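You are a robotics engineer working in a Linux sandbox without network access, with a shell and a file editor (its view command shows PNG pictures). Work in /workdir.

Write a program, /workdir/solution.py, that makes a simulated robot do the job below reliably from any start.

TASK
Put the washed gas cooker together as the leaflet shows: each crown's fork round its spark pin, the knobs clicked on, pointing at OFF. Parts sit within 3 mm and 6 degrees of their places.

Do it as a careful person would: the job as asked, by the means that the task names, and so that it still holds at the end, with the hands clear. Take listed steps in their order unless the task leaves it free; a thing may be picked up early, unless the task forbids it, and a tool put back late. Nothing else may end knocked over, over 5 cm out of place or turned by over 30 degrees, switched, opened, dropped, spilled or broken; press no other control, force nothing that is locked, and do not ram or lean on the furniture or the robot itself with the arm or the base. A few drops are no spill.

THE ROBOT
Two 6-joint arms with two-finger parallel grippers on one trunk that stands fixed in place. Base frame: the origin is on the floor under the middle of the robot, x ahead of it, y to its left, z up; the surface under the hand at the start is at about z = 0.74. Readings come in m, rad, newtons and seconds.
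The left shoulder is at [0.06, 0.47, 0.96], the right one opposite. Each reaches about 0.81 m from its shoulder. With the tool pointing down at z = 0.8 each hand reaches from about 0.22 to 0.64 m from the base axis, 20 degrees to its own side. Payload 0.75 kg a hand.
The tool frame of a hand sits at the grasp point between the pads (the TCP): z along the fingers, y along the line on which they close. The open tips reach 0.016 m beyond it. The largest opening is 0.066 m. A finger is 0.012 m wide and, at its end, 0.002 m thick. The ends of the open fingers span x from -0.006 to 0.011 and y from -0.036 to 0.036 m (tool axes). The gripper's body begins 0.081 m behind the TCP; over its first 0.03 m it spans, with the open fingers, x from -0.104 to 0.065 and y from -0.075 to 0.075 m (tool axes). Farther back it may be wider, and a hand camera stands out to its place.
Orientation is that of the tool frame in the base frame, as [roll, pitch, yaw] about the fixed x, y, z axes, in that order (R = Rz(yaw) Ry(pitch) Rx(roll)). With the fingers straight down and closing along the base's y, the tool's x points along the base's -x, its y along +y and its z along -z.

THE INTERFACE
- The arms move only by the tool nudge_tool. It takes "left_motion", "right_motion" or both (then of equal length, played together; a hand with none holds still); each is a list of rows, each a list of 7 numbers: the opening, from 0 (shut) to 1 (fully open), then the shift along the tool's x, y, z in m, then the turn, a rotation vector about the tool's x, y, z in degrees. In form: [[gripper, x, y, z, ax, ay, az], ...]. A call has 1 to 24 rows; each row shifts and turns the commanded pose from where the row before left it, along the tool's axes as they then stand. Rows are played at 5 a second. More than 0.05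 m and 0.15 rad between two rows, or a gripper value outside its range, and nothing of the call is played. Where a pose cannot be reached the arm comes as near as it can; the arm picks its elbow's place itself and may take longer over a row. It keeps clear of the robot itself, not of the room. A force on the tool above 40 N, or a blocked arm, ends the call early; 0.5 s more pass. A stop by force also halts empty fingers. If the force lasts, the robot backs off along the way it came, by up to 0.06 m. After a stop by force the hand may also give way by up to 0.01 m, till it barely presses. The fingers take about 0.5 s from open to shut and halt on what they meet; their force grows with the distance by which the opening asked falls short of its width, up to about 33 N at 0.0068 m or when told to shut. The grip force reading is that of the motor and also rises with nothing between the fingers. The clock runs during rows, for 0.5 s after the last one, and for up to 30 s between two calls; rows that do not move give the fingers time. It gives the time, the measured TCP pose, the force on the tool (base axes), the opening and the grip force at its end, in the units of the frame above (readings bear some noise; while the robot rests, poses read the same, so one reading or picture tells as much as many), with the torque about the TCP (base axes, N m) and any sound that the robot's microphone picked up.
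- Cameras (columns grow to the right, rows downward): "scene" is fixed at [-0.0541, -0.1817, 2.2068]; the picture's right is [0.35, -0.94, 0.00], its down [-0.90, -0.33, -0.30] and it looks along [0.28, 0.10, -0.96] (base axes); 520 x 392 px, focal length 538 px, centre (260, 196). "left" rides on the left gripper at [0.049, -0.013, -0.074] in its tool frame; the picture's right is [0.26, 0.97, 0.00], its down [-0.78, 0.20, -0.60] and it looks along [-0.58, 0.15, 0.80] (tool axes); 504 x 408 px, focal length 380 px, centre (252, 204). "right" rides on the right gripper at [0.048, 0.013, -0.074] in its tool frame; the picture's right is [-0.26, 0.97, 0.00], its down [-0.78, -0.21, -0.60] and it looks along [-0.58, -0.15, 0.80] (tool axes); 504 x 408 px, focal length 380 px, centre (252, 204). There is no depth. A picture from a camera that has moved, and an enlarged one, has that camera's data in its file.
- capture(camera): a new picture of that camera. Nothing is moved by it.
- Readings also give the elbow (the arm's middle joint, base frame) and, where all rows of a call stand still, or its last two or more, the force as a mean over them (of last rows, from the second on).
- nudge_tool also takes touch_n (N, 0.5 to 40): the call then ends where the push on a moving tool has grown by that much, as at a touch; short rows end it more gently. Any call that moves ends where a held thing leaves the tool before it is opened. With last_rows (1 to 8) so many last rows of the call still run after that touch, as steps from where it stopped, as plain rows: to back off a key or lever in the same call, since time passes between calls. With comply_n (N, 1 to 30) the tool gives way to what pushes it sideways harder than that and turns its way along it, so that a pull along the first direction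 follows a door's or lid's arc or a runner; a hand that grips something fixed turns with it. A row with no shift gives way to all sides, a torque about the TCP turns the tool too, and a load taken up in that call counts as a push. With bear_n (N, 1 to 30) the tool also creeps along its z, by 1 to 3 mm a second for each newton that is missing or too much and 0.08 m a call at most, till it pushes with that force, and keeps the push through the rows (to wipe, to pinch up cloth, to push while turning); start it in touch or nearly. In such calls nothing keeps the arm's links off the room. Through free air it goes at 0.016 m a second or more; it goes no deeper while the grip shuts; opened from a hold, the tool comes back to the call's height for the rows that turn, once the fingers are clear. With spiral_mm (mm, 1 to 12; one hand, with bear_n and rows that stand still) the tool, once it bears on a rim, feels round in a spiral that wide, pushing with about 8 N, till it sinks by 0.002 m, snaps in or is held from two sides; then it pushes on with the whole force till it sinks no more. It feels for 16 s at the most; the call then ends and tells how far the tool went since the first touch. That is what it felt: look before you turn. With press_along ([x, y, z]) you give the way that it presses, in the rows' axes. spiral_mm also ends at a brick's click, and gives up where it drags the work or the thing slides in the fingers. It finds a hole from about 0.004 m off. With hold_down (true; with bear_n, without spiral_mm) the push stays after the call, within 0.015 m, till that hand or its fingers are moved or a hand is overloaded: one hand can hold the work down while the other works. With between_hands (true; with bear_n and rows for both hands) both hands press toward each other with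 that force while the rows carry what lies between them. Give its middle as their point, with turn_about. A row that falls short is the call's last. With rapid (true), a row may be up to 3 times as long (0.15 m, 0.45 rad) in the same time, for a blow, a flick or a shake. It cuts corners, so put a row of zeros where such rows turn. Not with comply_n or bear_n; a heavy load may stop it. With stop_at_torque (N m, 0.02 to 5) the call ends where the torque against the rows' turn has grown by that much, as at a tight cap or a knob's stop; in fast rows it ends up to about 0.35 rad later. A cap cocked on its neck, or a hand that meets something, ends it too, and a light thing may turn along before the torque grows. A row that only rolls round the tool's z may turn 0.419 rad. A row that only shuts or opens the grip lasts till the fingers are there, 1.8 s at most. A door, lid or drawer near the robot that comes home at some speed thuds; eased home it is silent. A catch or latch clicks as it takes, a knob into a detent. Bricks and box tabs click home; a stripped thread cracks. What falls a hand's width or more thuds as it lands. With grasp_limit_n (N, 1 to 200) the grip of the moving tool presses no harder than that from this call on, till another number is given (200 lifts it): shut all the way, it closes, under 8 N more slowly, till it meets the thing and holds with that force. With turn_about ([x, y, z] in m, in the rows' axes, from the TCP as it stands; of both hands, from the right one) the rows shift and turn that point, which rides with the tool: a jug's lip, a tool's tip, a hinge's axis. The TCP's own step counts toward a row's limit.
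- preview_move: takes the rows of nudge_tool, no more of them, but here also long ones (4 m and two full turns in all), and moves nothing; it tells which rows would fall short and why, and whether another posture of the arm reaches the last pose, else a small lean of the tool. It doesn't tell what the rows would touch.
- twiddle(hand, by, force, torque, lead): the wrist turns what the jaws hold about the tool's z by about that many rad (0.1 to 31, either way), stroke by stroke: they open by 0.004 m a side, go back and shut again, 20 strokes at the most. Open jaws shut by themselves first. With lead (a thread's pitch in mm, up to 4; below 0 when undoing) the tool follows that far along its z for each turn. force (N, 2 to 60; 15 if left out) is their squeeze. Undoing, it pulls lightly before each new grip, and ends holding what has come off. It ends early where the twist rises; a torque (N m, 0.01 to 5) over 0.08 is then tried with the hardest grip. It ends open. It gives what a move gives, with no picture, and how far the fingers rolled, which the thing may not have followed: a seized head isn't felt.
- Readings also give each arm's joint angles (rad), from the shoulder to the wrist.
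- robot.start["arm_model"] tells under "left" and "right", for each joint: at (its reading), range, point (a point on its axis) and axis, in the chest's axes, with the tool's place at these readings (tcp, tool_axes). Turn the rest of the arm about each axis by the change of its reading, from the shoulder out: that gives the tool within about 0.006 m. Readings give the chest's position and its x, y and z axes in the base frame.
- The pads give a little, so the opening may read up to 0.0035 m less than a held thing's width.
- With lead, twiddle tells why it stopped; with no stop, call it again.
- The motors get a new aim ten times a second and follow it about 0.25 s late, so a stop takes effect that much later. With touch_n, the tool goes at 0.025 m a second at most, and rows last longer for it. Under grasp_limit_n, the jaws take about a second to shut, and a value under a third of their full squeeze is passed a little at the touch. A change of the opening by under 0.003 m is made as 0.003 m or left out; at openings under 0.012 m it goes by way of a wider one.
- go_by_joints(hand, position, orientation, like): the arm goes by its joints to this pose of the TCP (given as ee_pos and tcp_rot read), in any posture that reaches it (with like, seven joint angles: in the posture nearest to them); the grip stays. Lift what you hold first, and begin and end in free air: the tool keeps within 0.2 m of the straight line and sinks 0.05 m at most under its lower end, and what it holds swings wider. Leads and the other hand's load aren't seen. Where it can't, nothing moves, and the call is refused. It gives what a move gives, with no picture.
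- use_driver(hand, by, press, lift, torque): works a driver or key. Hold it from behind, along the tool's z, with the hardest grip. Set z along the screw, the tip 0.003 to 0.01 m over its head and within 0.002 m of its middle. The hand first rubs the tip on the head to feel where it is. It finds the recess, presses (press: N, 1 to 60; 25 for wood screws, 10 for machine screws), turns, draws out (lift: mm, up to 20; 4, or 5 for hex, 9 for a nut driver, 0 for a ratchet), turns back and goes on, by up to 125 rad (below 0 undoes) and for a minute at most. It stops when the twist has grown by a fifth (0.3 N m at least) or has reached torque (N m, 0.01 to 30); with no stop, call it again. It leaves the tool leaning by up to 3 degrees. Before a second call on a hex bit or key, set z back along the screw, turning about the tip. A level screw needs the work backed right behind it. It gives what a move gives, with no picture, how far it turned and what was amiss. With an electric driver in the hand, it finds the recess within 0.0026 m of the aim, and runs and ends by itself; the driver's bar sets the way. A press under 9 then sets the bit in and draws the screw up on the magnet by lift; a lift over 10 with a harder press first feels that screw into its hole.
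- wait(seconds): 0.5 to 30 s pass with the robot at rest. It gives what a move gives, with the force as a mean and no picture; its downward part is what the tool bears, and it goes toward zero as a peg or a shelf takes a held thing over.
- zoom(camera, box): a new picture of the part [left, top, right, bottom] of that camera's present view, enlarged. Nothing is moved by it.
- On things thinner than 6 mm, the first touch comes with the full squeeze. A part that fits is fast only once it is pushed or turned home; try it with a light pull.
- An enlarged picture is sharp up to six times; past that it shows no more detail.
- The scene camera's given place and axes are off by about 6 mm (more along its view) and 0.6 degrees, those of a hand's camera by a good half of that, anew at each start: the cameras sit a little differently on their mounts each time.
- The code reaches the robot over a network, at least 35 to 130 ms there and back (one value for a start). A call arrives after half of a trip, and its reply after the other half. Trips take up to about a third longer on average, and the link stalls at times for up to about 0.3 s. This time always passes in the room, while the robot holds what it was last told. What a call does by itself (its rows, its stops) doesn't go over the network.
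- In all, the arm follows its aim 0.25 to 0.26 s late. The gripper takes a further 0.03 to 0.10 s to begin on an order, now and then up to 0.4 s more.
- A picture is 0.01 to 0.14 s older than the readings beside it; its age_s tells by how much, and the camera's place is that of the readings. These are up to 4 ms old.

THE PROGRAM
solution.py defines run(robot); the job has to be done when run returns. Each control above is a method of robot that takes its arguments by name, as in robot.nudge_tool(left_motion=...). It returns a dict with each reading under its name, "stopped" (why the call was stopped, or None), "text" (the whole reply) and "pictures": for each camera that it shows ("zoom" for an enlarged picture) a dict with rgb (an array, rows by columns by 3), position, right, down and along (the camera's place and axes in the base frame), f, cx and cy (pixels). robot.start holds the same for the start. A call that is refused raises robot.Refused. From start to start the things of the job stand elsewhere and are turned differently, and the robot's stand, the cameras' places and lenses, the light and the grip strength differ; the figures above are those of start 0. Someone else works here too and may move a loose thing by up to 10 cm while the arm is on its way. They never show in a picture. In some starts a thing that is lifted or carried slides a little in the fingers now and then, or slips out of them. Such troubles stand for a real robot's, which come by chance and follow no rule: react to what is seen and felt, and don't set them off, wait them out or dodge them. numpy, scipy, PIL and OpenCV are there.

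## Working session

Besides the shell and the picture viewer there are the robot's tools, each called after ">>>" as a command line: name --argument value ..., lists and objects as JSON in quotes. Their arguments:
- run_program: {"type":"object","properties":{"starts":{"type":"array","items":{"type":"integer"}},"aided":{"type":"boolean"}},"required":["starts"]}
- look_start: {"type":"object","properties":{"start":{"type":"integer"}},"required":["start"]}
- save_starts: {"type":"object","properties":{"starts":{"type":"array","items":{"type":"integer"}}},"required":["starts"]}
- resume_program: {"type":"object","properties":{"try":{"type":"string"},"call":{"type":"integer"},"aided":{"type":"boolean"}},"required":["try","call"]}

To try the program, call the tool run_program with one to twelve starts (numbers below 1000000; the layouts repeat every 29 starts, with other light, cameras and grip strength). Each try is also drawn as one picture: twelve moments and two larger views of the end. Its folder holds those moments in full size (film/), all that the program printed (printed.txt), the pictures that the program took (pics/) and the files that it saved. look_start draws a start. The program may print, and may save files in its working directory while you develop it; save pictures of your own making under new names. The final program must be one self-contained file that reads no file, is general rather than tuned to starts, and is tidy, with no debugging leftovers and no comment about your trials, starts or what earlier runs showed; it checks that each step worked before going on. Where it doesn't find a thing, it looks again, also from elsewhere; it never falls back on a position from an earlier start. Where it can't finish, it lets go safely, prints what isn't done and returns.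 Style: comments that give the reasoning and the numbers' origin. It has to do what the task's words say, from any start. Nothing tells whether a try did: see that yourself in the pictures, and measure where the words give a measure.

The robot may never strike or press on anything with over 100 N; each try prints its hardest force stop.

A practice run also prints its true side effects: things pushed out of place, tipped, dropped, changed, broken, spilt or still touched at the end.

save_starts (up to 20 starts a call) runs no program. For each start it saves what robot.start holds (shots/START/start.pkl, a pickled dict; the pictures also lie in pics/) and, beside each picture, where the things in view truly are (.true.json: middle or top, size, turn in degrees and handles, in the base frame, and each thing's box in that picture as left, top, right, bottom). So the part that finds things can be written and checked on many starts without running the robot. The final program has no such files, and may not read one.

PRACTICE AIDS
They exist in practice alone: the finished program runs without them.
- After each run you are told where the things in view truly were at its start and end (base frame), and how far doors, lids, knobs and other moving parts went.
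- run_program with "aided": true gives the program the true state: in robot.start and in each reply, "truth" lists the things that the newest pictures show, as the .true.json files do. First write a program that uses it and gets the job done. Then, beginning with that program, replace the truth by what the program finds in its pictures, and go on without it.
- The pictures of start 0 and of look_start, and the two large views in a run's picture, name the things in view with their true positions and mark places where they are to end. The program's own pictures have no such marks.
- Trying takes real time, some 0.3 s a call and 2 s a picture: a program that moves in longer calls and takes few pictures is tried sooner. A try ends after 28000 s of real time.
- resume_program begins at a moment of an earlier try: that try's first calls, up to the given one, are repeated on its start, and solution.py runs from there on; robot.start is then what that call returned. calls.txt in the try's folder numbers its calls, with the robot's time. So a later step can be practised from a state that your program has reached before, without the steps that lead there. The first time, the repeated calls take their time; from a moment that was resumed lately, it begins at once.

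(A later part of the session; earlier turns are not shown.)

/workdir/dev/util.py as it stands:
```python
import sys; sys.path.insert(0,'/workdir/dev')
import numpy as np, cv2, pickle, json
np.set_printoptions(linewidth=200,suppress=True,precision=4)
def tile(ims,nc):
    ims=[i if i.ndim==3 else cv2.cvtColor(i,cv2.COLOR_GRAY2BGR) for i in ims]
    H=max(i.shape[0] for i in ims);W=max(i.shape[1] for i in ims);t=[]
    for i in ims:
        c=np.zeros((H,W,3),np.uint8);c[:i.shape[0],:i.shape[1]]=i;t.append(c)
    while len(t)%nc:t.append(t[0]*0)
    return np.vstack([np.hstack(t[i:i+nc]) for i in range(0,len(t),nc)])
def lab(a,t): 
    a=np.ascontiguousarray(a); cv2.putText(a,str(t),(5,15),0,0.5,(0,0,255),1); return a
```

```bash
cd /workdir/dev/src; cat 35_arm.py 40_calib.py 50_survey.py
```

```text
# ---------------------------------------------------------------- arms

# Link sizes and joint ranges as robot.start["arm_model"] gives them. The last
# three axes meet in the wrist, so the joints follow from a pose in closed form.
UPPER_ARM = np.array([0.06, 0.0, 0.30])
FOREARM, HAND = 0.30, 0.1998
JOINT_LOW = np.array([-3.05, -1.81, 0.25, -3.05, -1.83, -3.05])
JOINT_HIGH = np.array([3.05, 1.22, 3.10, 3.05, 2.19, 3.05])
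# Planned poses leave room for corrections, and keep the wrist from lying straight, where it flips.
EASY_LOW = np.array([-2.9, -1.6, 0.2, -1.7, 0.22, -2.9])
EASY_HIGH = np.array([2.9, 1.205, 3.0, 1.7, 2.1, 2.9])
# Straight, the arm spans 0.606 m from shoulder to wrist.
STRETCH = 0.598
# Against its friction and the arm's weight, a rising shoulder stays this far behind its command.
SHOULDER_LAG = 2 * DEG
# Folded inward over the robot's own base, where it hides none of the table.
PARKED = np.array([1.45, -0.45, 1.95, 0.0, 1.64, 0.0])


class Arm:
    """One arm. `reading` and `command` are in the terms of the motors' readings;
    `pose` is where the fingers really are, by the calibration in `errors`."""

    def __init__(self, robot, side):
        self.robot, self.side = robot, side
        self.sign = 1 if side == "right" else -1
        self.shoulder = (np.array(robot.start["chest position"])
                         + robot.start["arm_model"][side]["point"][1])
        self.errors = np.zeros(len(ARM_ERRORS))
        self.grip = 1.0
        self._take(robot.start)
        self.command = self.reading
        # The camera's pose in the hand: as stated, and as it turns out to be.
        self.nominal_mount = inv(self.reading) @ View(robot.start["pictures"][side]).given
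        self.mount = self.nominal_mount

    def _take(self, reply):
        self.reply = reply
        axes = Rotation.from_euler("xyz", reply[self.side + "_tcp_rot"]).as_matrix()
        self.reading = frame(reply[self.side + "_ee_pos"], axes)
        self.width = reply[self.side + "_width"]
        self.force = np.array(reply[self.side + "_contact_force"])

    def forward(self, q):
        axes = rot_z(self.sign * q[0]) @ rot_y(q[1])
        elbow = self.shoulder + axes @ UPPER_ARM
        axes = axes @ rot_y(q[2])
        wrist = elbow + FOREARM * axes[:, 2]
        axes = axes @ rot_z(self.sign * q[3]) @ rot_y(q[4]) @ rot_z(self.sign * q[5])
        return frame(wrist + HAND * axes[:, 2], axes)

    def joints(self, pose):
        """Joint angles for a pose; beyond its reach the arm is stretched toward it."""
        w = pose[:3, 3] - HAND * pose[:3, 2] - self.shoulder
        upper, crank = norm(UPPER_ARM), np.arctan2(UPPER_ARM[0], UPPER_ARM[2])
        cos = np.clip((w @ w - upper ** 2 - FOREARM ** 2) / (2 * upper * FOREARM), -1, 1)
        bend, azimuth = np.arccos(cos), np.arctan2(w[1], w[0])
        raised = (np.arctan2(np.hypot(w[0], w[1]), w[2]) - crank
                  - np.arctan2(FOREARM * np.sin(bend), upper + FOREARM * cos))
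        r = (rot_z(azimuth) @ rot_y(raised + bend + crank)).T @ pose[:3, :3]
        return np.array([self.sign * azimuth, raised, bend + crank,
                         self.sign * np.arctan2(r[1, 2], r[0, 2]),
                         np.arccos(np.clip(r[2, 2], -1, 1)),
                         self.sign * np.arctan2(r[2, 1], -r[2, 0])])

    def strain(self, pose):
        """0 for a pose that is easy to hold, more near the arm's limits, infinite beyond them."""
        stretch = norm(pose[:3, 3] - HAND * pose[:3, 2] - self.shoulder)
        q = self.joints(pose) - self.errors[:6]
        if stretch > STRETCH or np.any(q < EASY_LOW) or np.any(q > EASY_HIGH):
            return np.inf
        return (max(0, (stretch - 0.56) / 0.03) ** 2 + max(0, (q[1] - 1.1) / 0.06) ** 2
                + max(0, (0.5 - q[4]) / 0.2) ** 2 + (q[3] / 1.2) ** 2 + 0.2 * (q[5] / 2) ** 2)

    @staticmethod
    def _joint_errors(q, errors):
        """Fixed offsets, and a give of the wrist that grows as the hand leans out."""
        return errors[:6] + errors[6] * np.sin(q[1] + q[2] + q[4]) * np.eye(6)[4]

    def actual(self, reading, errors=None):
        errors = self.errors if errors is None else errors
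        q = self.joints(reading)
        pose = self.forward(q + self._joint_errors(q, errors)) @ from_twist(errors[7:13])
        return shifted(pose, errors[13:])

    def as_read(self, pose):
        """The reading at which the fingers really are at `pose`."""
        q = self.joints(shifted(pose, -self.errors[13:]) @ inv(from_twist(self.errors[7:13])))
        return self.forward(np.clip(q - self._joint_errors(q, self.errors), JOINT_LOW, JOINT_HIGH))

    @property
    def pose(self):
        return self.actual(self.reading)

    def play(self, commands, rest=0, **options):
        """Play commanded poses, then `rest` still rows. Returns why it stopped early, or None."""
        rows, last = [], self.command
        for command in commands:
            step = to_twist(inv(last) @ command)
            count = int(max(norm(step[:3]) / 0.045, norm(step[3:]) / 0.14)) + 1
            start = last
            for k in range(1, count + 1):
                here = blend(start, command, k / count)
                step, last = to_twist(inv(last) @ here), here
                rows.append([float(v) for v in (self.grip, *step[:3], *step[3:] / DEG)])
        rows += [[float(self.grip)] + [0.0] * 6] * rest
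        for k in range(0, len(rows), 24):
            self._take(self.robot.nudge_tool(**{self.side + "_motion": rows[k:k + 24]}, **options))
            if self.reply["stopped"]:
                self.command = self.reading
                return self.reply["stopped"]
        # Friction accounts for up to 4 cm; well beyond that the arm has fallen short.
        short = norm(last[:3, 3] - self.reading[:3, 3]) > 70 * MM
        self.command = self.reading if short else last
        return "it fell short" if short else None

    def move(self, commands, rest=0):
        stopped = self.play(commands, rest)
        if stopped:
            raise Trouble(f"the {self.side} arm stopped: {stopped}")

    def path(self, goal, step):
        """Poses that lead to a goal by turning all joints evenly."""
        a, b = self.joints(self.reading), self.joints(self.as_read(goal))
        coarse = [self.forward(a + (b - a) * share) for share in np.linspace(0, 1, 11)]
        moves = [to_twist(inv(p) @ q) for p, q in zip(coarse, coarse[1:])]
        count = int(10 * max(max(norm(m[:3]) / step, norm(m[3:]) / 0.13) for m in moves)) + 1
        return [self.actual(self.forward(a + (b - a) * k / count)) for k in range(count + 1)]

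    def follow(self, poses):
        """Take the fingers through some poses, leading the shoulder wherever it rises."""
        commands, last, lead = [], self.joints(self.reading)[1], 0.0
        for pose in poses:
            q = self.joints(self.as_read(pose))
            if abs(q[1] - last) > 0.1 * DEG:
                last, lead = q[1], SHOULDER_LAG * (q[1] < last)
            commands.append(self.forward(q - lead * np.eye(6)[1]))
        self.move(commands)

    def steer(self, goal, point=TIP):
        """Move the command by what the hand still lacks to its `goal`, turning about `point`.

        The command thus keeps its lead over the hand, which friction demands."""
        pose, aim = self.pose, self.actual(self.command)
        axes = goal[:3, :3] @ pose[:3, :3].T @ aim[:3, :3]
        place = apply(aim, point) + apply(goal, point) - apply(pose, point)
        target = self.as_read(frame(place - axes @ point, axes))
        count = int(norm(target[:3, 3] - self.command[:3, 3]) / (12 * MM)) + 1
        self.move([blend(self.command, target, (k + 1) / count) for k in range(count)])

    def descend(self, point, goal, end, tolerance):
        """Let `point` (in the hand) down toward the place `goal`, until it is `end` over it
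        or bears on something. Returns how high over the goal it has got.

        Reversing the shoulder takes 2 cm of command, so it only ever goes down. Waist
        and elbow follow closely; they aim so that the shoulder's arc passes through the goal."""
        free, last = 4.0, np.inf
        for step in range(30):
            q, here = self.joints(self.reading), apply(self.pose, point)
            slopes = np.array([apply(self.actual(self.forward(q + 1e-4 * axis)), point) - here
                               for axis in np.eye(6)[:3]]).T / 1e-4
            height = here[2] - goal[2]
            turns = np.linalg.solve(slopes, goal - here + UP * min(height, 0))
            outward = slopes[:, 2] - slopes[:, 1] * slopes[2, 2] / slopes[2, 1]
            due = abs(turns) * (norm(slopes[:, 0]), 0, norm(outward)) > tolerance
            say(f'    de {(here - goal) / MM} f{self.force[2]:.0f} {"w" * int(due[0])}{"e" * int(due[2])}')  #DBG
            # The upward force read while it still sinks is friction; 5 N on top of that is a touch.
            if step and last - height > MM:
                free = max(free, min(self.force[2], 9.0))
            elif self.force[2] > free + 5:
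                break
            # It waits 6 mm short of the goal until the aim is good.
            waiting = due.any() and step < 16 and height > 2 * MM
            if height < end + 0.7 * MM and not waiting:
                break
            turns *= 0.9 * due
            down = np.clip(height - (max(end, 6 * MM) if waiting else end), 0, 4 * MM)
            turns[1] = max(0, (down + slopes[2, 2] * turns[2]) / -slopes[2, 1])
            self.move([self.forward(np.clip(self.joints(self.command) + np.r_[turns, 0, 0, 0], JOINT_LOW, JOINT_HIGH))])
            last = height
        return apply(self.pose, point)[2] - goal[2]

    def hull(self, opening):
        """Points over the hand's underside, closest together near the fingertips."""
        fingers = finger_points(np.vstack([FINGER_SKIN, FINGER_ROOT]), opening)
        return np.vstack([*fingers, HAND_BODY, apply(self.mount, CAMERA_BOX)])

    def picture(self):
        return View(self.robot.capture(camera=self.side)["pictures"][self.side])

    def look(self):
        return self.prepared(self.picture())

    def prepared(self, view):
        """A view from this hand, with its camera put right and the fingers masked out."""
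        view.reading = view.given @ inv(self.nominal_mount)
        view.camera = self.mount
        for shape in (FINGER_BLADE, FINGER_ROOT):
            for points in finger_points(shape, self.width):
                view.hide(points)
        view.camera = self.actual(view.reading) @ self.mount
        return view

        self.grip = float(np.clip(opening / FULL_OPENING, 0, 1))
        self.play([], rest=3)


# What is unknown about an arm, as standard deviations: the six joint offsets (the
# wrist's make up most of the stated 2 to 6 degrees), the wrist's give, and what
# is left over at the fingers and at the shoulder.
ARM_ERRORS = np.r_[np.array([0.7, 0.7, 0.7, 3, 3, 3, 0.5]) * DEG,
                   [1 * MM] * 3, [0.3 * DEG] * 3, [1.5 * MM] * 3]


# ---------------------------------------------------------------- calibration

def find_mount(arm, view):
    """The camera's true pose in the hand, from where the open fingers show."""
    view.camera = arm.nominal_mount
    outline = finger_outline(arm.width)
    steps = np.arange(-9, 9.1, 1.5) * MM
    guesses = [frame(shift) for shift in itertools.product(steps, repeat=3)]
    start = guesses[view.match(outline, guesses, 2.0).argmax()]
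    # The mount is off by about 3 mm and a quarter of a degree.
    found = view.fit(outline, frame(), [3 * MM] * 3 + [0.25 * DEG] * 3, start, (8, 6, 5, 4, 3, 3, 2, 2))
    found.pose = inv(found.pose) @ arm.nominal_mount
    return found


class Calibration:
    """A Kalman filter over the cooker's place and both arms' errors, fed with
    pictures of the cooker from the hands."""

    COOKER_SPREAD = np.array([15 * MM, 15 * MM, 3 * MM, 1.5 * DEG])
    # What a single view departs from the model by: play in the joints, noise in the readings.
    VIEW_SPREAD = np.array([0.5 * MM] * 3 + [0.2 * DEG] * 3)

    def __init__(self, arms):
        self.arms = arms
        self.state = np.zeros(4 + 2 * len(ARM_ERRORS))
        self.forget()

    def forget(self):
        self.covariance = np.diag(np.r_[self.COOKER_SPREAD, ARM_ERRORS, ARM_ERRORS] ** 2)

    def put_cooker(self, pose):
        self.state[:4] = *pose[:3, 3], yaw_of(pose)
        self.covariance[:4], self.covariance[:, :4] = 0, 0
        self.covariance[:4, :4] = np.diag(self.COOKER_SPREAD ** 2)

    def anchor(self):
        """Keep the cooker where it is reckoned to be, so that all further news goes to the arms."""
        links = self.covariance[:, :4]
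        self.covariance = self.covariance - links @ np.linalg.solve(links[:4], links.T)

    @property
    def cooker(self):
        return level(self.state[:3], self.state[3])

    def _slots(self, arm):
        return 4 + len(ARM_ERRORS) * self.arms.index(arm) + np.arange(len(ARM_ERRORS))

    def _cooker_in_hand(self, arm, reading, state):
        return inv(arm.actual(reading, state[self._slots(arm)])) @ level(state[:3], state[3])

    def update(self, arm, view, outline, wide=False):
        """Fit the cooker in a view from `arm`. If it fits, learn from it and move the
        view's camera to where the fit shows it to be."""
        expected = self._cooker_in_hand(arm, view.reading, self.state)
        slopes = np.zeros((6, len(self.state)))
        for k in np.r_[:4, self._slots(arm)]:
            nudged = self.state + 1e-5 * np.eye(len(self.state))[k]
            slopes[:, k] = to_twist(inv(expected) @ self._cooker_in_hand(arm, view.reading, nudged)) / 1e-5
        play = np.array([to_twist(inv(expected) @ from_twist(1e-5 * axis) @ expected) / 1e-5
                         for axis in np.eye(6)]).T * self.VIEW_SPREAD
        spread = slopes @ self.covariance @ slopes.T + play @ play.T
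        cooker = self.cooker
        view.camera = cooker @ inv(expected) @ arm.mount
        if wide:
            # Before calibration the camera may look 10 degrees amiss.
            turns = np.arange(-13, 13.1, 0.5) * DEG
            guesses = [view.camera @ from_twist([0, 0, depth, 0, 0, roll]) for roll in np.arange(-6, 7, 2) * DEG
                       for depth in (-10 * MM, 0, 10 * MM)]
            pans = np.tile(np.eye(4), (len(turns) ** 2, 1, 1))
            pans[:, :3, :3] = Rotation.from_rotvec([(a, b, 0) for a in turns for b in turns]).as_matrix()
            guesses = np.concatenate([g @ pans @ inv(view.camera) @ cooker for g in guesses])
            scores = view.match(outline, guesses, 2.5)
            fits = [view.fit(outline, cooker, 4 * spread, guesses[k], (10, 8, 6, 5, 4, 3, 3, 2, 2))
                    for k in np.argsort(-scores)[:12:2]]
        else:
            guesses = grid(cooker, 4 * MM, 0.5 * MM)
            starts = (cooker, guesses[view.match(outline, guesses, 1.0).argmax()])
            fits = [view.fit(outline, cooker, 4 * spread, start, (5, 4, 3, 3, 2, 2)) for start in starts]
        # Edge points err alike by about 2 pixels, hence the factors of 4.
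        found = max(fits, key=lambda fit: fit.hits)
        found.good = found.hits > 25 and found.share > 0.3
        if found.good:
            after = np.linalg.inv(np.linalg.inv(spread) + found.information / 4)
            gain = self.covariance @ slopes.T @ np.linalg.inv(spread)
            self.state = self.state + gain @ to_twist(inv(cooker) @ found.pose)
            self.covariance = self.covariance - gain @ (spread - after) @ gain.T
            for each in self.arms:
                each.errors = self.state[self._slots(each)]
            view.camera = self.cooker @ inv(found.pose) @ view.camera
        return found


# ---------------------------------------------------------------- the fixed camera

# The table is at "about 0.74"; the cooker, once found, gives the exact height.
TABLE_GUESS = 0.74
# A map of all that the arms can reach.
CELL = 4 * MM
MAP = np.dstack(np.meshgrid(np.arange(0.05, 0.95, CELL), np.arange(-0.9, 0.9, CELL), indexing="ij"))


def disc(radius):
    steps = np.arange(-int(radius / CELL), int(radius / CELL) + 1) * CELL
    return (np.hypot(*np.meshgrid(steps, steps)) <= radius).astype(np.uint8)


def mean_over(image, outer, inner=0.0):
    """The mean of a map over a disc or ring round each cell."""
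    steps = np.arange(-int(outer / CELL) - 1, int(outer / CELL) + 2) * CELL
    r = np.hypot(*np.meshgrid(steps, steps))
    kernel = np.clip((outer - r) / CELL + 0.5, 0, 1) * (np.clip((r - inner) / CELL + 0.5, 0, 1) if inner else 1)
    return cv2.filter2D(image.astype(np.float32), -1, kernel / kernel.sum())


class Scene:
    """The fixed camera. `error` takes its stated pose to the calibrated one."""

    def __init__(self, robot):
        self.robot, self.error, self.last, self.first = robot, frame(), None, None

    def look(self):
        self.last = View(self.robot.capture(camera="scene")["pictures"]["scene"])
        self.last.camera = self.error @ self.last.given
        return self.last

    def zoom(self, pose, reach):
        """An enlarged picture of what lies within `reach` of a place."""
        middle = self.last.project(apply(inv(self.error @ self.last.given), pose[:3, 3]))
        half, size = reach * self.last.scale(pose), self.last.rgb.shape[1::-1]
        box = np.r_[np.maximum(middle - half, 0), np.minimum(middle + half, size)]
        view = View(self.robot.zoom(camera="scene", box=box.tolist())["pictures"]["zoom"])
        view.camera = self.error @ view.given
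        return view

    def find_cooker(self):
        """Three dishes in a row give its place; its stems and edges tell which side is its front."""
        view, top = self.look(), TABLE_GUESS + COOKER_HEIGHT
        poses = np.tile(level((0, 0, top)), (MAP[..., 0].size, 1, 1))
        poses[:, :2, 3] = MAP.reshape(-1, 2)
        rims = circle((0, 0, DISH_HEIGHT / 2), (DISH_FOOT + DISH_TOP) / 2, 48)
        dishes = view.match(lambda eye: rims, poses, 1.0).reshape(MAP.shape[:2])
        rows = []
        for yaw in np.arange(0, np.pi, DEG):
            step = rot_z(yaw)[:2, 1] * BURNERS[0] / CELL
            score = sum(np.roll(dishes, np.round(k * step).astype(int), (0, 1)) for k in (-1, 0, 1))
            rows.append((score.max(), yaw, score.argmax()))
        _, yaw, cell = max(rows)
        view = self.zoom(poses[cell], COOKER_SIDE + 20 * MM)
        found = max((view.fit(cooker_outline([None] * 3), poses[cell] @ level(yaw=yaw + turn),
                              [5 * MM, 5 * MM, 0.2 * MM, 0.02 * DEG, 0.02 * DEG, 2 * DEG]) for turn in (0, np.pi)),
                    key=lambda fit: fit.hits)
        if found.share < 0.3:
            raise Trouble("the cooker was not found")
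        return level(found.pose[:3, 3], yaw_of(found.pose))

    def map(self, room):
        """Enter the bare table and what stands behind it in the room's maps. Returns places where parts may be."""
        view = self.look()
        pixels = view.pixels(np.dstack([MAP, room.floor(MAP) + 10 * MM]))
        colours, seen = view.sample(view.rgb, pixels), view.sample(view.free, pixels) > 0
        view.hide(apply(room.cooker, COOKER_BOX), 1)
        cooker = seen & (view.sample(view.free, pixels) == 0)
        table = np.median(colours[room.on_cooker(MAP, 0.15) & seen & ~cooker], 0)
        # The cooker is compared with how it looked while bare.
        self.first = colours / table if self.first is None else self.first
        strange = np.maximum(strangeness(colours, table * np.where(cooker[..., None], self.first, 1)), ~seen)
        # No part is wider than 7 cm but for the supports' thin rings.
        foreign = cv2.morphologyEx(np.uint8(strange > 0.5), cv2.MORPH_OPEN, disc(36 * MM))
        foreign = cv2.dilate(foreign & ~cooker, disc(12 * MM))
        room.bare = CELL * cv2.distanceTransform(1 - foreign, cv2.DIST_L2, 3)
        # The leaflet leans back at 70 degrees; whatever else lies beyond the bare table is taken for the same.
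        room.relief = np.minimum(np.tan(70 * DEG) * CELL * np.cumsum(foreign * (MAP[..., 0] > room.cooker[0, 3] + 0.1), 0), 0.3)
        keep('map', strange, foreign, room.relief, ~cooker | room.on_cooker(MAP))  #DBG
        return [each for each in blobs(strange, ~cooker | room.on_cooker(MAP)) if not room.read(foreign, each[0])]


def strangeness(colours, usual):
    """0 where a colour is the usual one, or that in shadow; 1 where it is plainly another."""
    ratio = np.log((colours + 4.0) / (usual + 4.0))
    grey = ratio.mean(-1)
    hue = np.linalg.norm(ratio - grey[..., None], axis=-1)
    return np.clip(np.maximum(hue / 0.15 - 0.6, abs(grey) / 0.4 - 1.2), 0, 1)


def blobs(strange, shown):
    """Cells of a map round which something of a part's size stands out, the plainest first."""
    def mean(outer, inner=0.0):
        return mean_over(strange * shown, outer, inner) / np.maximum(mean_over(shown, outer, inner), 0.4)

    discs = [mean(r) - mean(r + 14 * MM, r + 5 * MM) for r in np.arange(15, 31, 5) * MM]
    rings = mean(61 * MM, 53 * MM) - mean(48 * MM, 38 * MM)
    found = []
    for score, is_ring in ((np.max(discs, 0), False), (rings, True)):
        peaks = (score == cv2.dilate(score, disc(28 * MM))) & (score > 0.2)
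        found += [(score[tuple(cell)], MAP[tuple(cell)], is_ring) for cell in np.argwhere(peaks)]
    return [each[1:] for each in sorted(found, key=lambda each: -each[0])]
```

```bash
cd /workdir/dev/src; cat 55_room.py 60_hand.py
```

```text
# ---------------------------------------------------------------- room to move

class Room:
    """How high things stand over each spot. The hand comes from above, so that is all it needs."""

    def __init__(self, calibration, parts):
        self.calibration, self.parts, self.sizes = calibration, parts, [None] * 3
        self.relief = np.zeros(MAP.shape[:2])
        self.bare = np.zeros(MAP.shape[:2])

    @property
    def cooker(self):
        return self.calibration.cooker

    @property
    def table(self):
        return self.cooker[2, 3] - COOKER_HEIGHT

    def on_cooker(self, places, margin=0.0):
        local = (places[..., :2] - self.cooker[:2, 3]) @ self.cooker[:2, :2]
        return ((local[..., 0] > COOKER_FRONT - margin) & (local[..., 0] < COOKER_BACK + margin)
                & (abs(local[..., 1]) < COOKER_SIDE + margin))

    def floor(self, places, margin=0.0):
        return self.table + COOKER_HEIGHT * self.on_cooker(places, margin)

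    @staticmethod
    def read(image, places):
        cells = np.round((places[..., :2] - MAP[0, 0]) / CELL).astype(int)
        return image[tuple(np.moveaxis(np.clip(cells, 0, np.array(image.shape) - 1), -1, 0))]

    def posts(self, without=None):
        """The cooker's fittings and the parts as upright cylinders: x, y, radius, top."""
        fittings = np.array([each for y in BURNERS for each in (
            (0, y, DISH_FOOT, DISH_HEIGHT), (0, y, SOCKET["large"], SOCKET_HEIGHT),
            (PIN_X["medium"], y, 7 * MM, PIN_HEIGHT), (STEM_X, y, STEM_RADIUS, STEM_HEIGHT))] + [INLET])
        fittings[:, [0, 1, 3]] = apply(self.cooker, fittings[:, [0, 1, 3]])
        return np.vstack([fittings] + [part.posts() for part in self.parts
                                       if part is not without and part.pose is not None])

    def headroom(self, points, margin, without=None):
        """By how much the lowest of the points (last axis but one) clears what stands within `margin` of it."""
        height = np.maximum(self.floor(points, margin), self.table + self.read(self.relief, points))
        low, high = points[..., :2].reshape(-1, 2).min(0), points[..., :2].reshape(-1, 2).max(0)
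        for x, y, radius, top in self.posts(without):
            if np.all(low - radius - margin < (x, y)) and np.all((x, y) < high + radius + margin):
                near = np.hypot(points[..., 0] - x, points[..., 1] - y) < radius + margin
                height = np.maximum(height, top * near)
        return (points[..., 2] - height).min(-1)

    def spots(self, part, shoulders, goal):
        """A few flat, free places to set a part down at, on the bare table or on the cooker's
        top, handy for the arms at these shoulders and else near the goal."""
        places = MAP[::2, ::2].reshape(-1, 2)
        free = (self.on_cooker(places, -part.foot - 8 * MM)
                | ~self.on_cooker(places, part.radius + 25 * MM) & (self.read(self.bare, places) > part.radius + 20 * MM))
        for x, y, radius, _ in self.posts(part):
            free &= np.hypot(*(places - (x, y)).T) > radius + part.radius + 14 * MM
        spots = np.c_[places, self.floor(places)][free]
        # An upright hand works best at up to 0.5 m from its shoulder.
        far = np.max([np.hypot(*(spots - shoulder)[:, :2].T) for shoulder in shoulders], 0).clip(0.5)
        chosen = []
        for spot in spots[np.argsort(far + 0.1 * np.linalg.norm(spots - goal, axis=1))]:
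            if all(norm(spot - other) > 50 * MM for other in chosen):
                chosen.append(spot)
                if len(chosen) == 6:
                    break
        return chosen


# ---------------------------------------------------------------- choosing grasps

HEADINGS = np.arange(72) * 5 * DEG
LEANS = np.r_[np.arange(0, 25, 5), np.arange(25, 51, 2.5)] * DEG
# Setting a part down and taking it anew is worth as much as a lean of 45 degrees.
RELAY_COST = 2.25
Move = collections.namedtuple("Move", "cost arm grip grasp target")


def spun(table, yaw):
    """A table over headings in the room, read by headings about a part that has this yaw."""
    return np.roll(table, -int(round(yaw / HEADINGS[1])), 0)


class Hold:
    """One arm with one grip on one part. Its tables run over all headings and leans."""

    def __init__(self, room, arm, part, grip):
        self.room, self.arm, self.part, self.grip = room, arm, part, grip
        self.grasps = np.array([[grip.pose(heading, lean) for lean in LEANS] for heading in HEADINGS])
        self.points, shut = (arm.hull(opening) @ self.grasps[..., :3, :3].swapaxes(-1, -2) + self.grasps[..., None, :3, 3]
                             for opening in (grip.opening, grip.width))
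        self.own = np.where(part.in_the_way(self.points) | part.in_the_way(shut), np.inf, grip.cost)
        if grip.headings:
            self.own[~np.isin(np.round(HEADINGS / DEG), grip.headings)] = np.inf

    def costs(self, place, seated=False):
        """How awkward it is to take or leave the part at a place."""
        costs = np.full(self.own.shape, np.inf)
        poses = level(place) @ self.grasps
        near = np.linalg.norm(poses[..., :3, 3] - HAND * poses[..., :3, 2] - self.arm.shoulder, axis=-1) < STRETCH
        if near.any() and not (seated and self.grip.makeshift):
            # The fingertips are meant to come close to the burner's own fittings.
            points = (self.points[near] + place)[:, self.points[0, 0, :, 2] > (30 * MM if seated else 0)]
            close, wide = (self.room.headroom(points, margin, self.part) > 0 for margin in (3 * MM, 12 * MM))
            for (h, l), roomy in zip(np.argwhere(near)[close], wide[close]):
                costs[h, l] = self.arm.strain(poses[h, l]) + (LEANS[l] / (30 * DEG)) ** 2 + (not roomy)
        return costs + seated * (LEANS / self.part.easy_lean) ** 4

    def best(self, here, yaw, there, place, yaws):
        """The cheapest move between two tables, over the yaws at which it may end. The part
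        is carried level, so the lean stays the same and the heading turns with it."""
        taken = spun(here, yaw) + self.own
        totals = np.array([taken + spun(there, each) for each in yaws])
        k, h, l = np.unravel_index(totals.argmin(), totals.shape)
        return Move(totals[k, h, l], self.arm, self.grip, self.grasps[h, l], level(place, yaws[k]))


def plan(room, arms, part):
    """The next move for a part, and whether it ends on the seat or only at a spot on the way."""
    holds = [Hold(room, arm, part, grip) for arm in arms for grip in part.grips]
    seat, yaw = part.seat[:3, 3], yaw_of(part.pose)
    seat_yaws = yaw_of(part.seat) + np.arange(0, 2 * np.pi - 1e-6, part.period or HEADINGS[1])
    taking = [hold.costs(part.pose[:3, 3]) for hold in holds]
    seating = [hold.costs(seat, seated=True) for hold in holds]

    def cheapest(starts, start_yaw, ends, place, yaws):
        return min((hold.best(here, start_yaw, there, place, yaws) for hold, here, there in zip(holds, starts, ends)),
                   key=lambda move: move.cost)

    def handiest(tables):
        return holds[int(np.argmin([table.min() for table in tables]))].arm.shoulder

    best = direct = cheapest(taking, yaw, seating, seat, seat_yaws)
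    if direct.cost > min((spun(here, yaw) + hold.own).min() for hold, here in zip(holds, taking)) + RELAY_COST:
        for spot in room.spots(part, (handiest(taking), handiest(seating)), seat):
            there = [hold.costs(spot) for hold in holds]
            for turn in HEADINGS[::2] if part.period else [0.0]:
                first = cheapest(taking, yaw, there, spot, [turn] if part.period else HEADINGS)
                cost = first.cost + RELAY_COST + cheapest(there, turn, seating, seat, seat_yaws).cost + norm(spot - seat)
                if cost < best.cost:
                    best = first._replace(cost=cost)
    if not np.isfinite(best.cost):
        raise Trouble("no grasp reaches it")
    return best, best is direct


# ---------------------------------------------------------------- taking and putting

# On its way the hand strays up to 1.5 cm from the path.
CLEARANCE, BERTH = 25 * MM, 25 * MM
# From here in the grasp's frame the camera sees a part whole, beyond the fingertips.
VIEWPOINT = frame((10 * MM, 0, -55 * MM))
# How far a part may be from where it is expected: standing on a flat top, anyhow, and in the fingers.
STANDING = np.r_[5 * MM, 5 * MM, 2 * MM, 0.5 * DEG, 0.5 * DEG, 5 * DEG]
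ANYHOW = np.r_[5 * MM, 5 * MM, 5 * MM, 8 * DEG, 8 * DEG, 8 * DEG]
GRIPPED = np.r_[2 * MM, 2 * MM, 2 * MM, 3 * DEG, 3 * DEG, 3 * DEG]


class Hand(Arm):
    """An arm at work in the room. `part` is what it holds, and `held` that part's pose in the hand."""

    def __init__(self, robot, side):
        super().__init__(robot, side)
        self.room, self.part, self.held, self.parked = None, None, None, False

    def travel(self, goal):
        """Take the hand to a pose: straight up, low over what stands between, and straight down."""
        points = self.hull(self.width)
        if self.part:
            points = np.vstack([points, apply(self.held, self.part.corners)])
        poses = self.path(goal, 40 * MM)
        lifts = CLEARANCE - self.room.headroom(np.array([apply(pose, points) for pose in poses]), BERTH, self.part)
        # The arm trails by more than a row, so it rises two rows early and sinks two rows late.
        over = [shifted(pose, UP * max(0, *lifts[max(0, k - 2):k + 3])) for k, pose in enumerate(poses)]
        self.parked = False
        self.follow(over[:1] * 2 + over + over[-1:] * 2 + [goal])

    def park(self):
        if not self.parked:
            self.travel(self.actual(self.forward(PARKED)))
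            self.parked = True

    def go_to_view(self, grasp):
        pose = grasp @ VIEWPOINT
        short = 15 * MM - self.room.headroom(apply(pose, self.hull(self.grip * FULL_OPENING)), 12 * MM)
        self.travel(shifted(pose, UP * max(0, short)))

    def find(self, part, reach):
        """Measure a part that stands within `reach` of where it is thought to be."""
        view = self.look()
        found = part.locate(view, part.pose, reach, STANDING)
        note('find', part, found, part.pose, view)  #DBG
        if found.share < part.plain:
            raise Trouble("it is not where it was")
        part.pose = level(found.pose[:3, 3], yaw_of(part.pose) + part.turn_from(part.pose, found.pose))

    def take(self, part, move):
        """Close on a part that has just been measured, and lift it a little."""
        grasp = part.pose @ move.grasp
        for height in (35 * MM, 20 * MM):
            self.steer(shifted(grasp, UP * height))
        self.descend(TIP, apply(grasp, TIP), 0.0, 1.5 * MM)
        say('  at grasp', T6(inv(grasp) @ self.pose), 'tip', (apply(self.pose, TIP) - apply(grasp, TIP)) / MM)  #DBG
        held = inv(self.pose) @ part.pose
        self.set_grip(0)
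        say('  width', round(self.width / MM, 1), move.grip.width / MM)  #DBG
        # The pads give by up to 3.5 mm.
        if not move.grip.width - 3.7 * MM < self.width < move.grip.width + 3 * MM:
            raise Trouble("the fingers did not close on it")
        # Closing centres it between the fingers.
        self.part, self.held = part, shifted(held, (0, -held[1, 3], 0))
        self.rise()
        self.look_at_load()

    def rise(self):
        self.follow([shifted(self.pose, UP * height) for height in np.arange(3, 34, 10) * MM])

    def look_at_load(self):
        """Measure the part in the fingers. Returns the view, with that part masked out."""
        view = self.look()
        camera, view.camera = view.camera, self.mount
        # It may have slid or swung between the pads.
        guesses = [frame(TIP + (x, 0, z), rot_y(swing)) @ frame(-TIP) @ self.held for swing in np.arange(-24, 25, 4) * DEG
                   for x in np.arange(-8, 8.1) * MM for z in np.arange(-10, 10.1, 2) * MM]
        best = np.argsort(-view.match(self.part.outline, guesses, 2.0))[:3]
        found = max((view.fit(self.part.outline, start, GRIPPED) for start in (self.held, *(guesses[k] for k in best))),
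                    key=lambda fit: fit.hits)
        note('held', self.part, found, self.held, view)  #DBG
        if found.share < 0.7 * self.part.plain:
            raise Trouble("it is not seen in the fingers")
        self.held = found.pose
        for hull in self.part.hulls:
            view.hide(apply(self.held, hull))
        view.camera = camera
        return view

    def sight_cooker(self, view, without):
        """The cooker's pose as this arm would have to reckon it just now."""
        for part in self.room.parts:
            if part is not without and part.pose is not None and self.room.on_cooker(part.pose[:3, 3]):
                for hull in part.hulls:
                    view.hide(apply(part.pose, hull), 5)
        found = self.room.calibration.update(self, view, cooker_outline(self.room.sizes))
        cooker = self.actual(view.reading) @ self.mount @ inv(view.camera) @ self.room.cooker
        note('cooker', None, Fit(self.room.cooker, 0, found.hits, found.share), cooker, view, cooker_outline(self.room.sizes))  #DBG
        return cooker

    def bring(self, target, height):
        """Hold the part level, `height` over a pose."""
        self.steer(shifted(target, UP * height) @ inv(self.held), self.held[:3, 3])

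    def let_go(self, opening):
        """Open, and draw back to where the part can be seen."""
        part = self.part
        part.pose, self.part = self.pose @ self.held, None
        self.set_grip(opening)
        grasp = self.pose
        self.rise()
        self.go_to_view(grasp)

    def set_down(self, target, opening):
        self.travel(shifted(target, UP * 35 * MM) @ inv(self.held))
        self.look_at_load()
        self.bring(target, 12 * MM)
        self.descend(self.held[:3, 3], target[:3, 3], -MM, 4 * MM)
        self.let_go(opening)

    def seat(self, move):
        part = self.part
        home = part.home @ level(yaw=yaw_of(move.target) - yaw_of(part.seat))
        self.travel(shifted(move.target, UP * (part.sink + 35 * MM)) @ inv(self.held))
        target = self.sight_cooker(self.look_at_load(), part) @ home
        for height in (22 * MM, 14 * MM):
            self.bring(target, part.sink + height)
        self.descend(self.held[:3, 3], target[:3, 3] + UP * part.sink, 9 * MM, 2 * MM)
        target = self.sight_cooker(self.look_at_load(), part) @ home
        say('  hover', T6(inv(target) @ self.pose @ self.held))  #DBG
        left = self.descend(self.held[:3, 3], target[:3, 3] + UP * part.sink, -4 * MM, 0.7 * MM)
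        say('  mouth', left / MM, T6(inv(target) @ self.pose @ self.held))  #DBG
        down = (-self.pose[2, :3]).tolist()
        if left > -2.5 * MM and part.kind != "pot support":
            self.play([], rest=24, bear_n=8, spiral_mm=4, press_along=down)
            say('  spiral', self.force, T6(inv(target) @ self.pose @ self.held))  #DBG
        if part.kind == "knob":
            self.play([], rest=24, bear_n=28, press_along=down)
            say('  press', [k for k in self.reply if 'left' not in k and 'right' not in k], self.reply['text'][:200], self.force, T6(inv(target) @ self.pose @ self.held))  #DBG
        else:
            for _ in range(3):
                left = (self.pose @ self.held)[2, 3] - target[2, 3]
                if left > 2 * MM and self.force[2] < 9:
                    self.move([shifted(self.command, -UP * min(left, 4 * MM))])
                    say('    sink', T6(inv(target) @ self.pose @ self.held), self.force)  #DBG
        self.let_go(move.grip.opening)

    def check(self, part):
        """Measure a part that has been put on its seat against the cooker."""
        view = self.look()
        found = part.locate(view, part.pose, 4 * MM, ANYHOW)
        note('check', part, found, part.pose, view)  #DBG
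        if found.share < part.plain:
            raise Trouble("it is not seen on its seat")
        for hull in part.hulls:
            view.hide(apply(found.pose, hull))
        in_view = inv(view.camera) @ found.pose
        self.sight_cooker(view, part)
        part.pose = view.camera @ in_view
        off = inv(part.seat) @ part.pose
        say('  OFF SEAT', T6(off)[:5], part.turn_from(part.seat, part.pose) / DEG)  #DBG
        part.seated = (norm(off[:3, 3]) < 2.5 * MM and tilt_of(off) < 4 * DEG
                       and abs(part.turn_from(part.seat, part.pose)) < part.slack)
```

```bash
cd /workdir/dev/src; cat 70_job.py; cat ../off.py ../ed.py ../ov.py
```

```text
# ---------------------------------------------------------------- the job

# Views of the cooker that tell an arm's errors apart: how far to the arm's own side of the
# cooker's middle, from how far, and the hand's turn and lean in degrees.
CALIBRATION_VIEWS = ((0.12, 0.2, 0, -10), (0.15, 0.14, 0, 0), (0.15, 0.14, -80, 0),
                     (0.15, 0.14, 80, 0), (0.0, 0.14, 0, 20), (0.08, 0.12, -30, 0))


class Job:
    def __init__(self, robot):
        self.hands = [Hand(robot, side) for side in ("left", "right")]
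        self.scene, self.calibration = Scene(robot), Calibration(self.hands)
        self.calibration.put_cooker(level((0, 0, TABLE_GUESS + COOKER_HEIGHT)))
        self.parts = ([kind(size) for kind in (Crown, Cap) for size in SIZES]
                      + [kind() for kind in (Support, Knob) for _ in BURNERS])
        self.room = Room(self.calibration, self.parts)
        for hand in self.hands:
            hand.room = self.room

    def park(self, but=None):
        for hand in self.hands:
            if hand is not but:
                hand.park()

    def calibration_views(self, hand):
        self.park(but=hand)
        mounts, views = [], []
        for aside, distance, turn, lean in CALIBRATION_VIEWS:
            aim = apply(self.room.cooker, (-30 * MM, 0, 0))
            aim[1] = np.clip(aim[1] - hand.sign * aside, -0.3, 0.3)
            heading = np.arctan2(*(aim - hand.shoulder)[1::-1]) + hand.sign * turn * DEG
            for more in range(0, 40, 5):
                axes = hand_axes(heading, (lean + more) * DEG)
                pose = frame(aim - axes @ (-0.3 * distance, 0, distance - 30 * MM), axes)
                if np.isfinite(hand.strain(pose)):
                    hand.travel(pose)
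                    views.append(hand.picture())
                    mounts.append(find_mount(hand, views[-1]))
                    break
        say('  mounts', [(round(m.share, 2), (m.pose[:3, 3] / MM).round(1).tolist()) for m in mounts])  #DBG
        hand.mount = max(mounts, key=lambda fit: fit.hits).pose
        return [hand.prepared(view) for view in views]

    def calibrate(self):
        self.park()
        cooker = self.scene.find_cooker()
        self.calibration.put_cooker(cooker)
        views = [(hand, k, view) for hand in self.hands for k, view in enumerate(self.calibration_views(hand))]
        for hand, k, view in views:
            self.calibration.update(hand, view, cooker_outline(self.room.sizes), wide=k < 4)
        # Each burner has the socket whose rims fit best, and no two are alike.
        hits = np.array([[sum(view.fit(lambda eye: joined(socket_edges(y, size, eye)), self.room.cooker,
                                       [0.5 * MM] * 3 + [1e-4] * 3, reaches=(3, 2, 2)).hits for _, _, view in views)
                          for size in SIZES] for y in BURNERS])
        order = max(itertools.permutations(range(3)), key=lambda order: hits[range(3), order].sum())
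        self.room.sizes = [SIZES[k] for k in order]
        # A second pass starts near the answer, and has the sockets to go by.
        self.calibration.forget()
        fits = [self.calibration.update(hand, view, cooker_outline(self.room.sizes)) for hand, _, view in views]
        say('  sizes', self.room.sizes, hits.round().tolist(), [round(f.share, 2) for f in fits])  #DBG
        self.calibration.anchor()
        self.scene.error = self.room.cooker @ inv(cooker) @ self.scene.error

    def survey(self):
        """Look for every part whose place is unknown with the fixed camera."""
        self.park()
        candidates = self.scene.map(self.room)

        def is_at(part, place, is_ring):
            return part.pose is not None and isinstance(part, Support) == is_ring and norm(part.pose[:2, 3] - place) < 25 * MM

        for part in self.parts:
            if part.pose is not None and not self.room.on_cooker(part.pose[:3, 3]):
                if not any(is_at(part, *candidate) for candidate in candidates):
                    part.pose = None
        for place, is_ring in candidates:
            likely = {part.name: part for part in self.parts if part.pose is None and isinstance(part, Support) == is_ring}
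            if likely and not any(is_at(part, place, is_ring) for part in self.parts):
                self.identify(level((*place, self.room.floor(place))), likely.values())

    def identify(self, guess, parts):
        view = self.scene.zoom(guess, 85 * MM)
        if not self.room.on_cooker(guess[:3, 3]):
            view.hide(apply(self.room.cooker, COOKER_BOX))
        keep('zoom', view, guess)  #DBG
        fits = {part: part.locate(view, guess, 12 * MM, STANDING * (1, 1, 0.2, 0.2, 0.2, 1)) for part in parts}
        tones = {part: view.brightness(apply(fits[part].pose, ring(UP * part.solids[0].high, part.solids[0].radius - 2.5 * MM, 24)[0])) for part in fits}
        say('  blob', guess[:2, 3] / MM, [(p.name[0] + p.name[-3:], round(f.share, 2), round(f.hits), round(tones[p])) for p, f in fits.items()])  #DBG
        fitting = [part for part in fits if fits[part].share > 0.7 * part.plain and (tones[part] > 60) == isinstance(part, Crown)]
        if fitting:
            part = max(fitting, key=lambda part: fits[part].share)
            part.pose = level(fits[part].pose[:3, 3], yaw_of(fits[part].pose))
            note('scene', part, fits[part], guess, view)  #DBG

    def assign(self, parts):
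        """Crowns and caps go by size; supports and knobs to the places in their own order from right to left."""
        sides = sorted(BURNERS, key=lambda y: apply(self.room.cooker, (0, y, 0))[1])
        for part, side in zip(sorted(parts, key=lambda part: part.pose[1, 3]), sides):
            y = BURNERS[self.room.sizes.index(part.size)] if part.size else side
            part.home = level((STEM_X * isinstance(part, Knob), y, part.rise))
            if isinstance(part, Cap):
                crown = next(each for each in self.parts if isinstance(each, Crown) and each.size == part.size)
                part.home[:2, 3] = apply(inv(self.room.cooker), crown.pose[:3, 3])[:2]

    def advance(self, part):
        """Take a part one move nearer to its seat."""
        part.seat = self.room.cooker @ part.home
        move, final = plan(self.room, self.hands, part)
        hand = move.arm
        say(part.name, hand.side, 'final' if final else 'relay', f'cost {move.cost:.1f} lean {np.arccos(-move.grasp[2, 2]) / DEG:.0f} grip {part.grips.index(move.grip)} t={hand.reply["time"]:.0f}')  #DBG
        self.park(but=hand)
        hand.grip = move.grip.opening / FULL_OPENING
        hand.go_to_view(part.pose @ move.grasp)
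        expected = part.pose
        hand.find(part, 20 * MM)
        if norm((part.pose - expected)[:3, 3]) > 8 * MM or abs(part.turn_from(expected, part.pose)) > 8 * DEG:
            return
        hand.take(part, move)
        if final:
            hand.seat(move)
            hand.check(part)
        else:
            hand.set_down(move.target, move.grip.opening)
            hand.find(part, 8 * MM)

    def recover(self, part):
        """Free the hands, and look afresh for the part that gave trouble."""
        for hand in self.hands:
            if hand.part and hand.width > 2 * MM:
                spot = self.room.spots(hand.part, [hand.shoulder], hand.pose[:3, 3])[0]
                hand.set_down(level(spot, yaw_of(hand.pose @ hand.held)), FULL_OPENING)
            hand.part = None
            if hand.grip < 1:
                hand.set_grip(FULL_OPENING)
        part.pose = None
        self.survey()

    def run(self):
        self.calibrate()
        self.survey()
        for kind in (Crown, Cap, Support, Knob):
            parts = [part for part in self.parts if isinstance(part, kind)]
            self.assign(parts)
            for part in parts:
                for _ in range(6):
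                    try:
                        if not part.seated:
                            self.advance(part)
                    except Trouble as trouble:
                        say('TROUBLE', part.name, trouble)  #DBG
                        self.recover(part)
        self.park()


def run(robot):
    Job(robot).run()
from util import *
import glob,time
exec(''.join(l for f in sorted(glob.glob('/workdir/dev/src/*.py')) for l in open(f) if not l.rstrip().endswith('#DBG')))
class Fake:
    def __init__(s,start): s.start=start
def NOM(h): return frame([.0486,.0129*(1 if h=='right' else -1),-.0738],Rotation.from_euler('xyz',[-36.65,0,90+14.83*(1 if h=='right' else -1)],degrees=True).as_matrix())
def overlay(v,outline,pose,a=None,col=(0,0,255),k=1):
    if a is None: a=cv2.resize((255*(v.rgb[:,:,::-1]/255.)**.6).astype(np.uint8),None,fx=k,fy=k,interpolation=cv2.INTER_CUBIC)
    P,_=outline(apply(inv(pose),v.camera[:3,3])); uv=v.pixels(apply(pose,P))
    for u in np.round((uv[v.is_free(uv)]+.5)*k-.5).astype(int): a[u[1],u[0]]=col
    return a
def T6(p): return (to_twist(p)*[1e3,1e3,1e3,57.3,57.3,57.3]).round(1)
def mkview(d):
    g=d['given']; v=View(dict(rgb=d['rgb'],f=d['f'],cx=d['centre'][0]+.5,cy=d['centre'][1]+.5,right=g[:3,0],down=g[:3,1],along=g[:3,2],position=g[:3,3]))
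    v.camera=d['camera']; v.free=np.unpackbits(d['free'])[:v.free.size].reshape(v.free.shape).copy(); v.reading=d['reading']; return v
def mk(n):
    w=n.split(); return {'crown':lambda:Crown(w[0]),'cap':lambda:Cap(w[0]),'knob':Knob,'support':Support}[w[-1]]()
def kept(run):
    K=pickle.load(open(sorted(glob.glob(f'/workdir/runs/{run}*'))[-1]+'/keep.pkl','rb'))
    return {a[0]:(tag,*a[1:]) for tag,a in K if isinstance(a[0],int)},K
def sub(p,a,b,n=1):
    p='/workdir/dev/src/'+[f for f in __import__('os').listdir('/workdir/dev/src') if f.startswith(p)][0]; s=open(p).read(); assert s.count(a)==n,(p,a,s.count(a)); open(p,'w').write(s.replace(a,b))
def between(p,a,b,new):
    p='/workdir/dev/src/'+[f for f in __import__('os').listdir('/workdir/dev/src') if f.startswith(p)][0]; s=open(p).read(); assert s.count(a)==1,(p,a,s.count(a)); i=s.index(a); j=s.index(b,i+len(a)) if b else len(s); open(p,'w').write(s[:i]+new+s[j:])
import sys,cv2,glob; sys.path.insert(0,'/workdir/dev')
from util import *
d=sorted(glob.glob('/workdir/runs/'+sys.argv[1]+'*'))[-1]; ids=[]
for a in sys.argv[3:]:
    ids+=list(range(int(a.split('-')[0]),int(a.split('-')[-1])+1))
cv2.imwrite('/workdir/dev/a.png',tile([cv2.imread(f'{d}/o{i:03d}.jpg') for i in ids],int(sys.argv[2])))
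```

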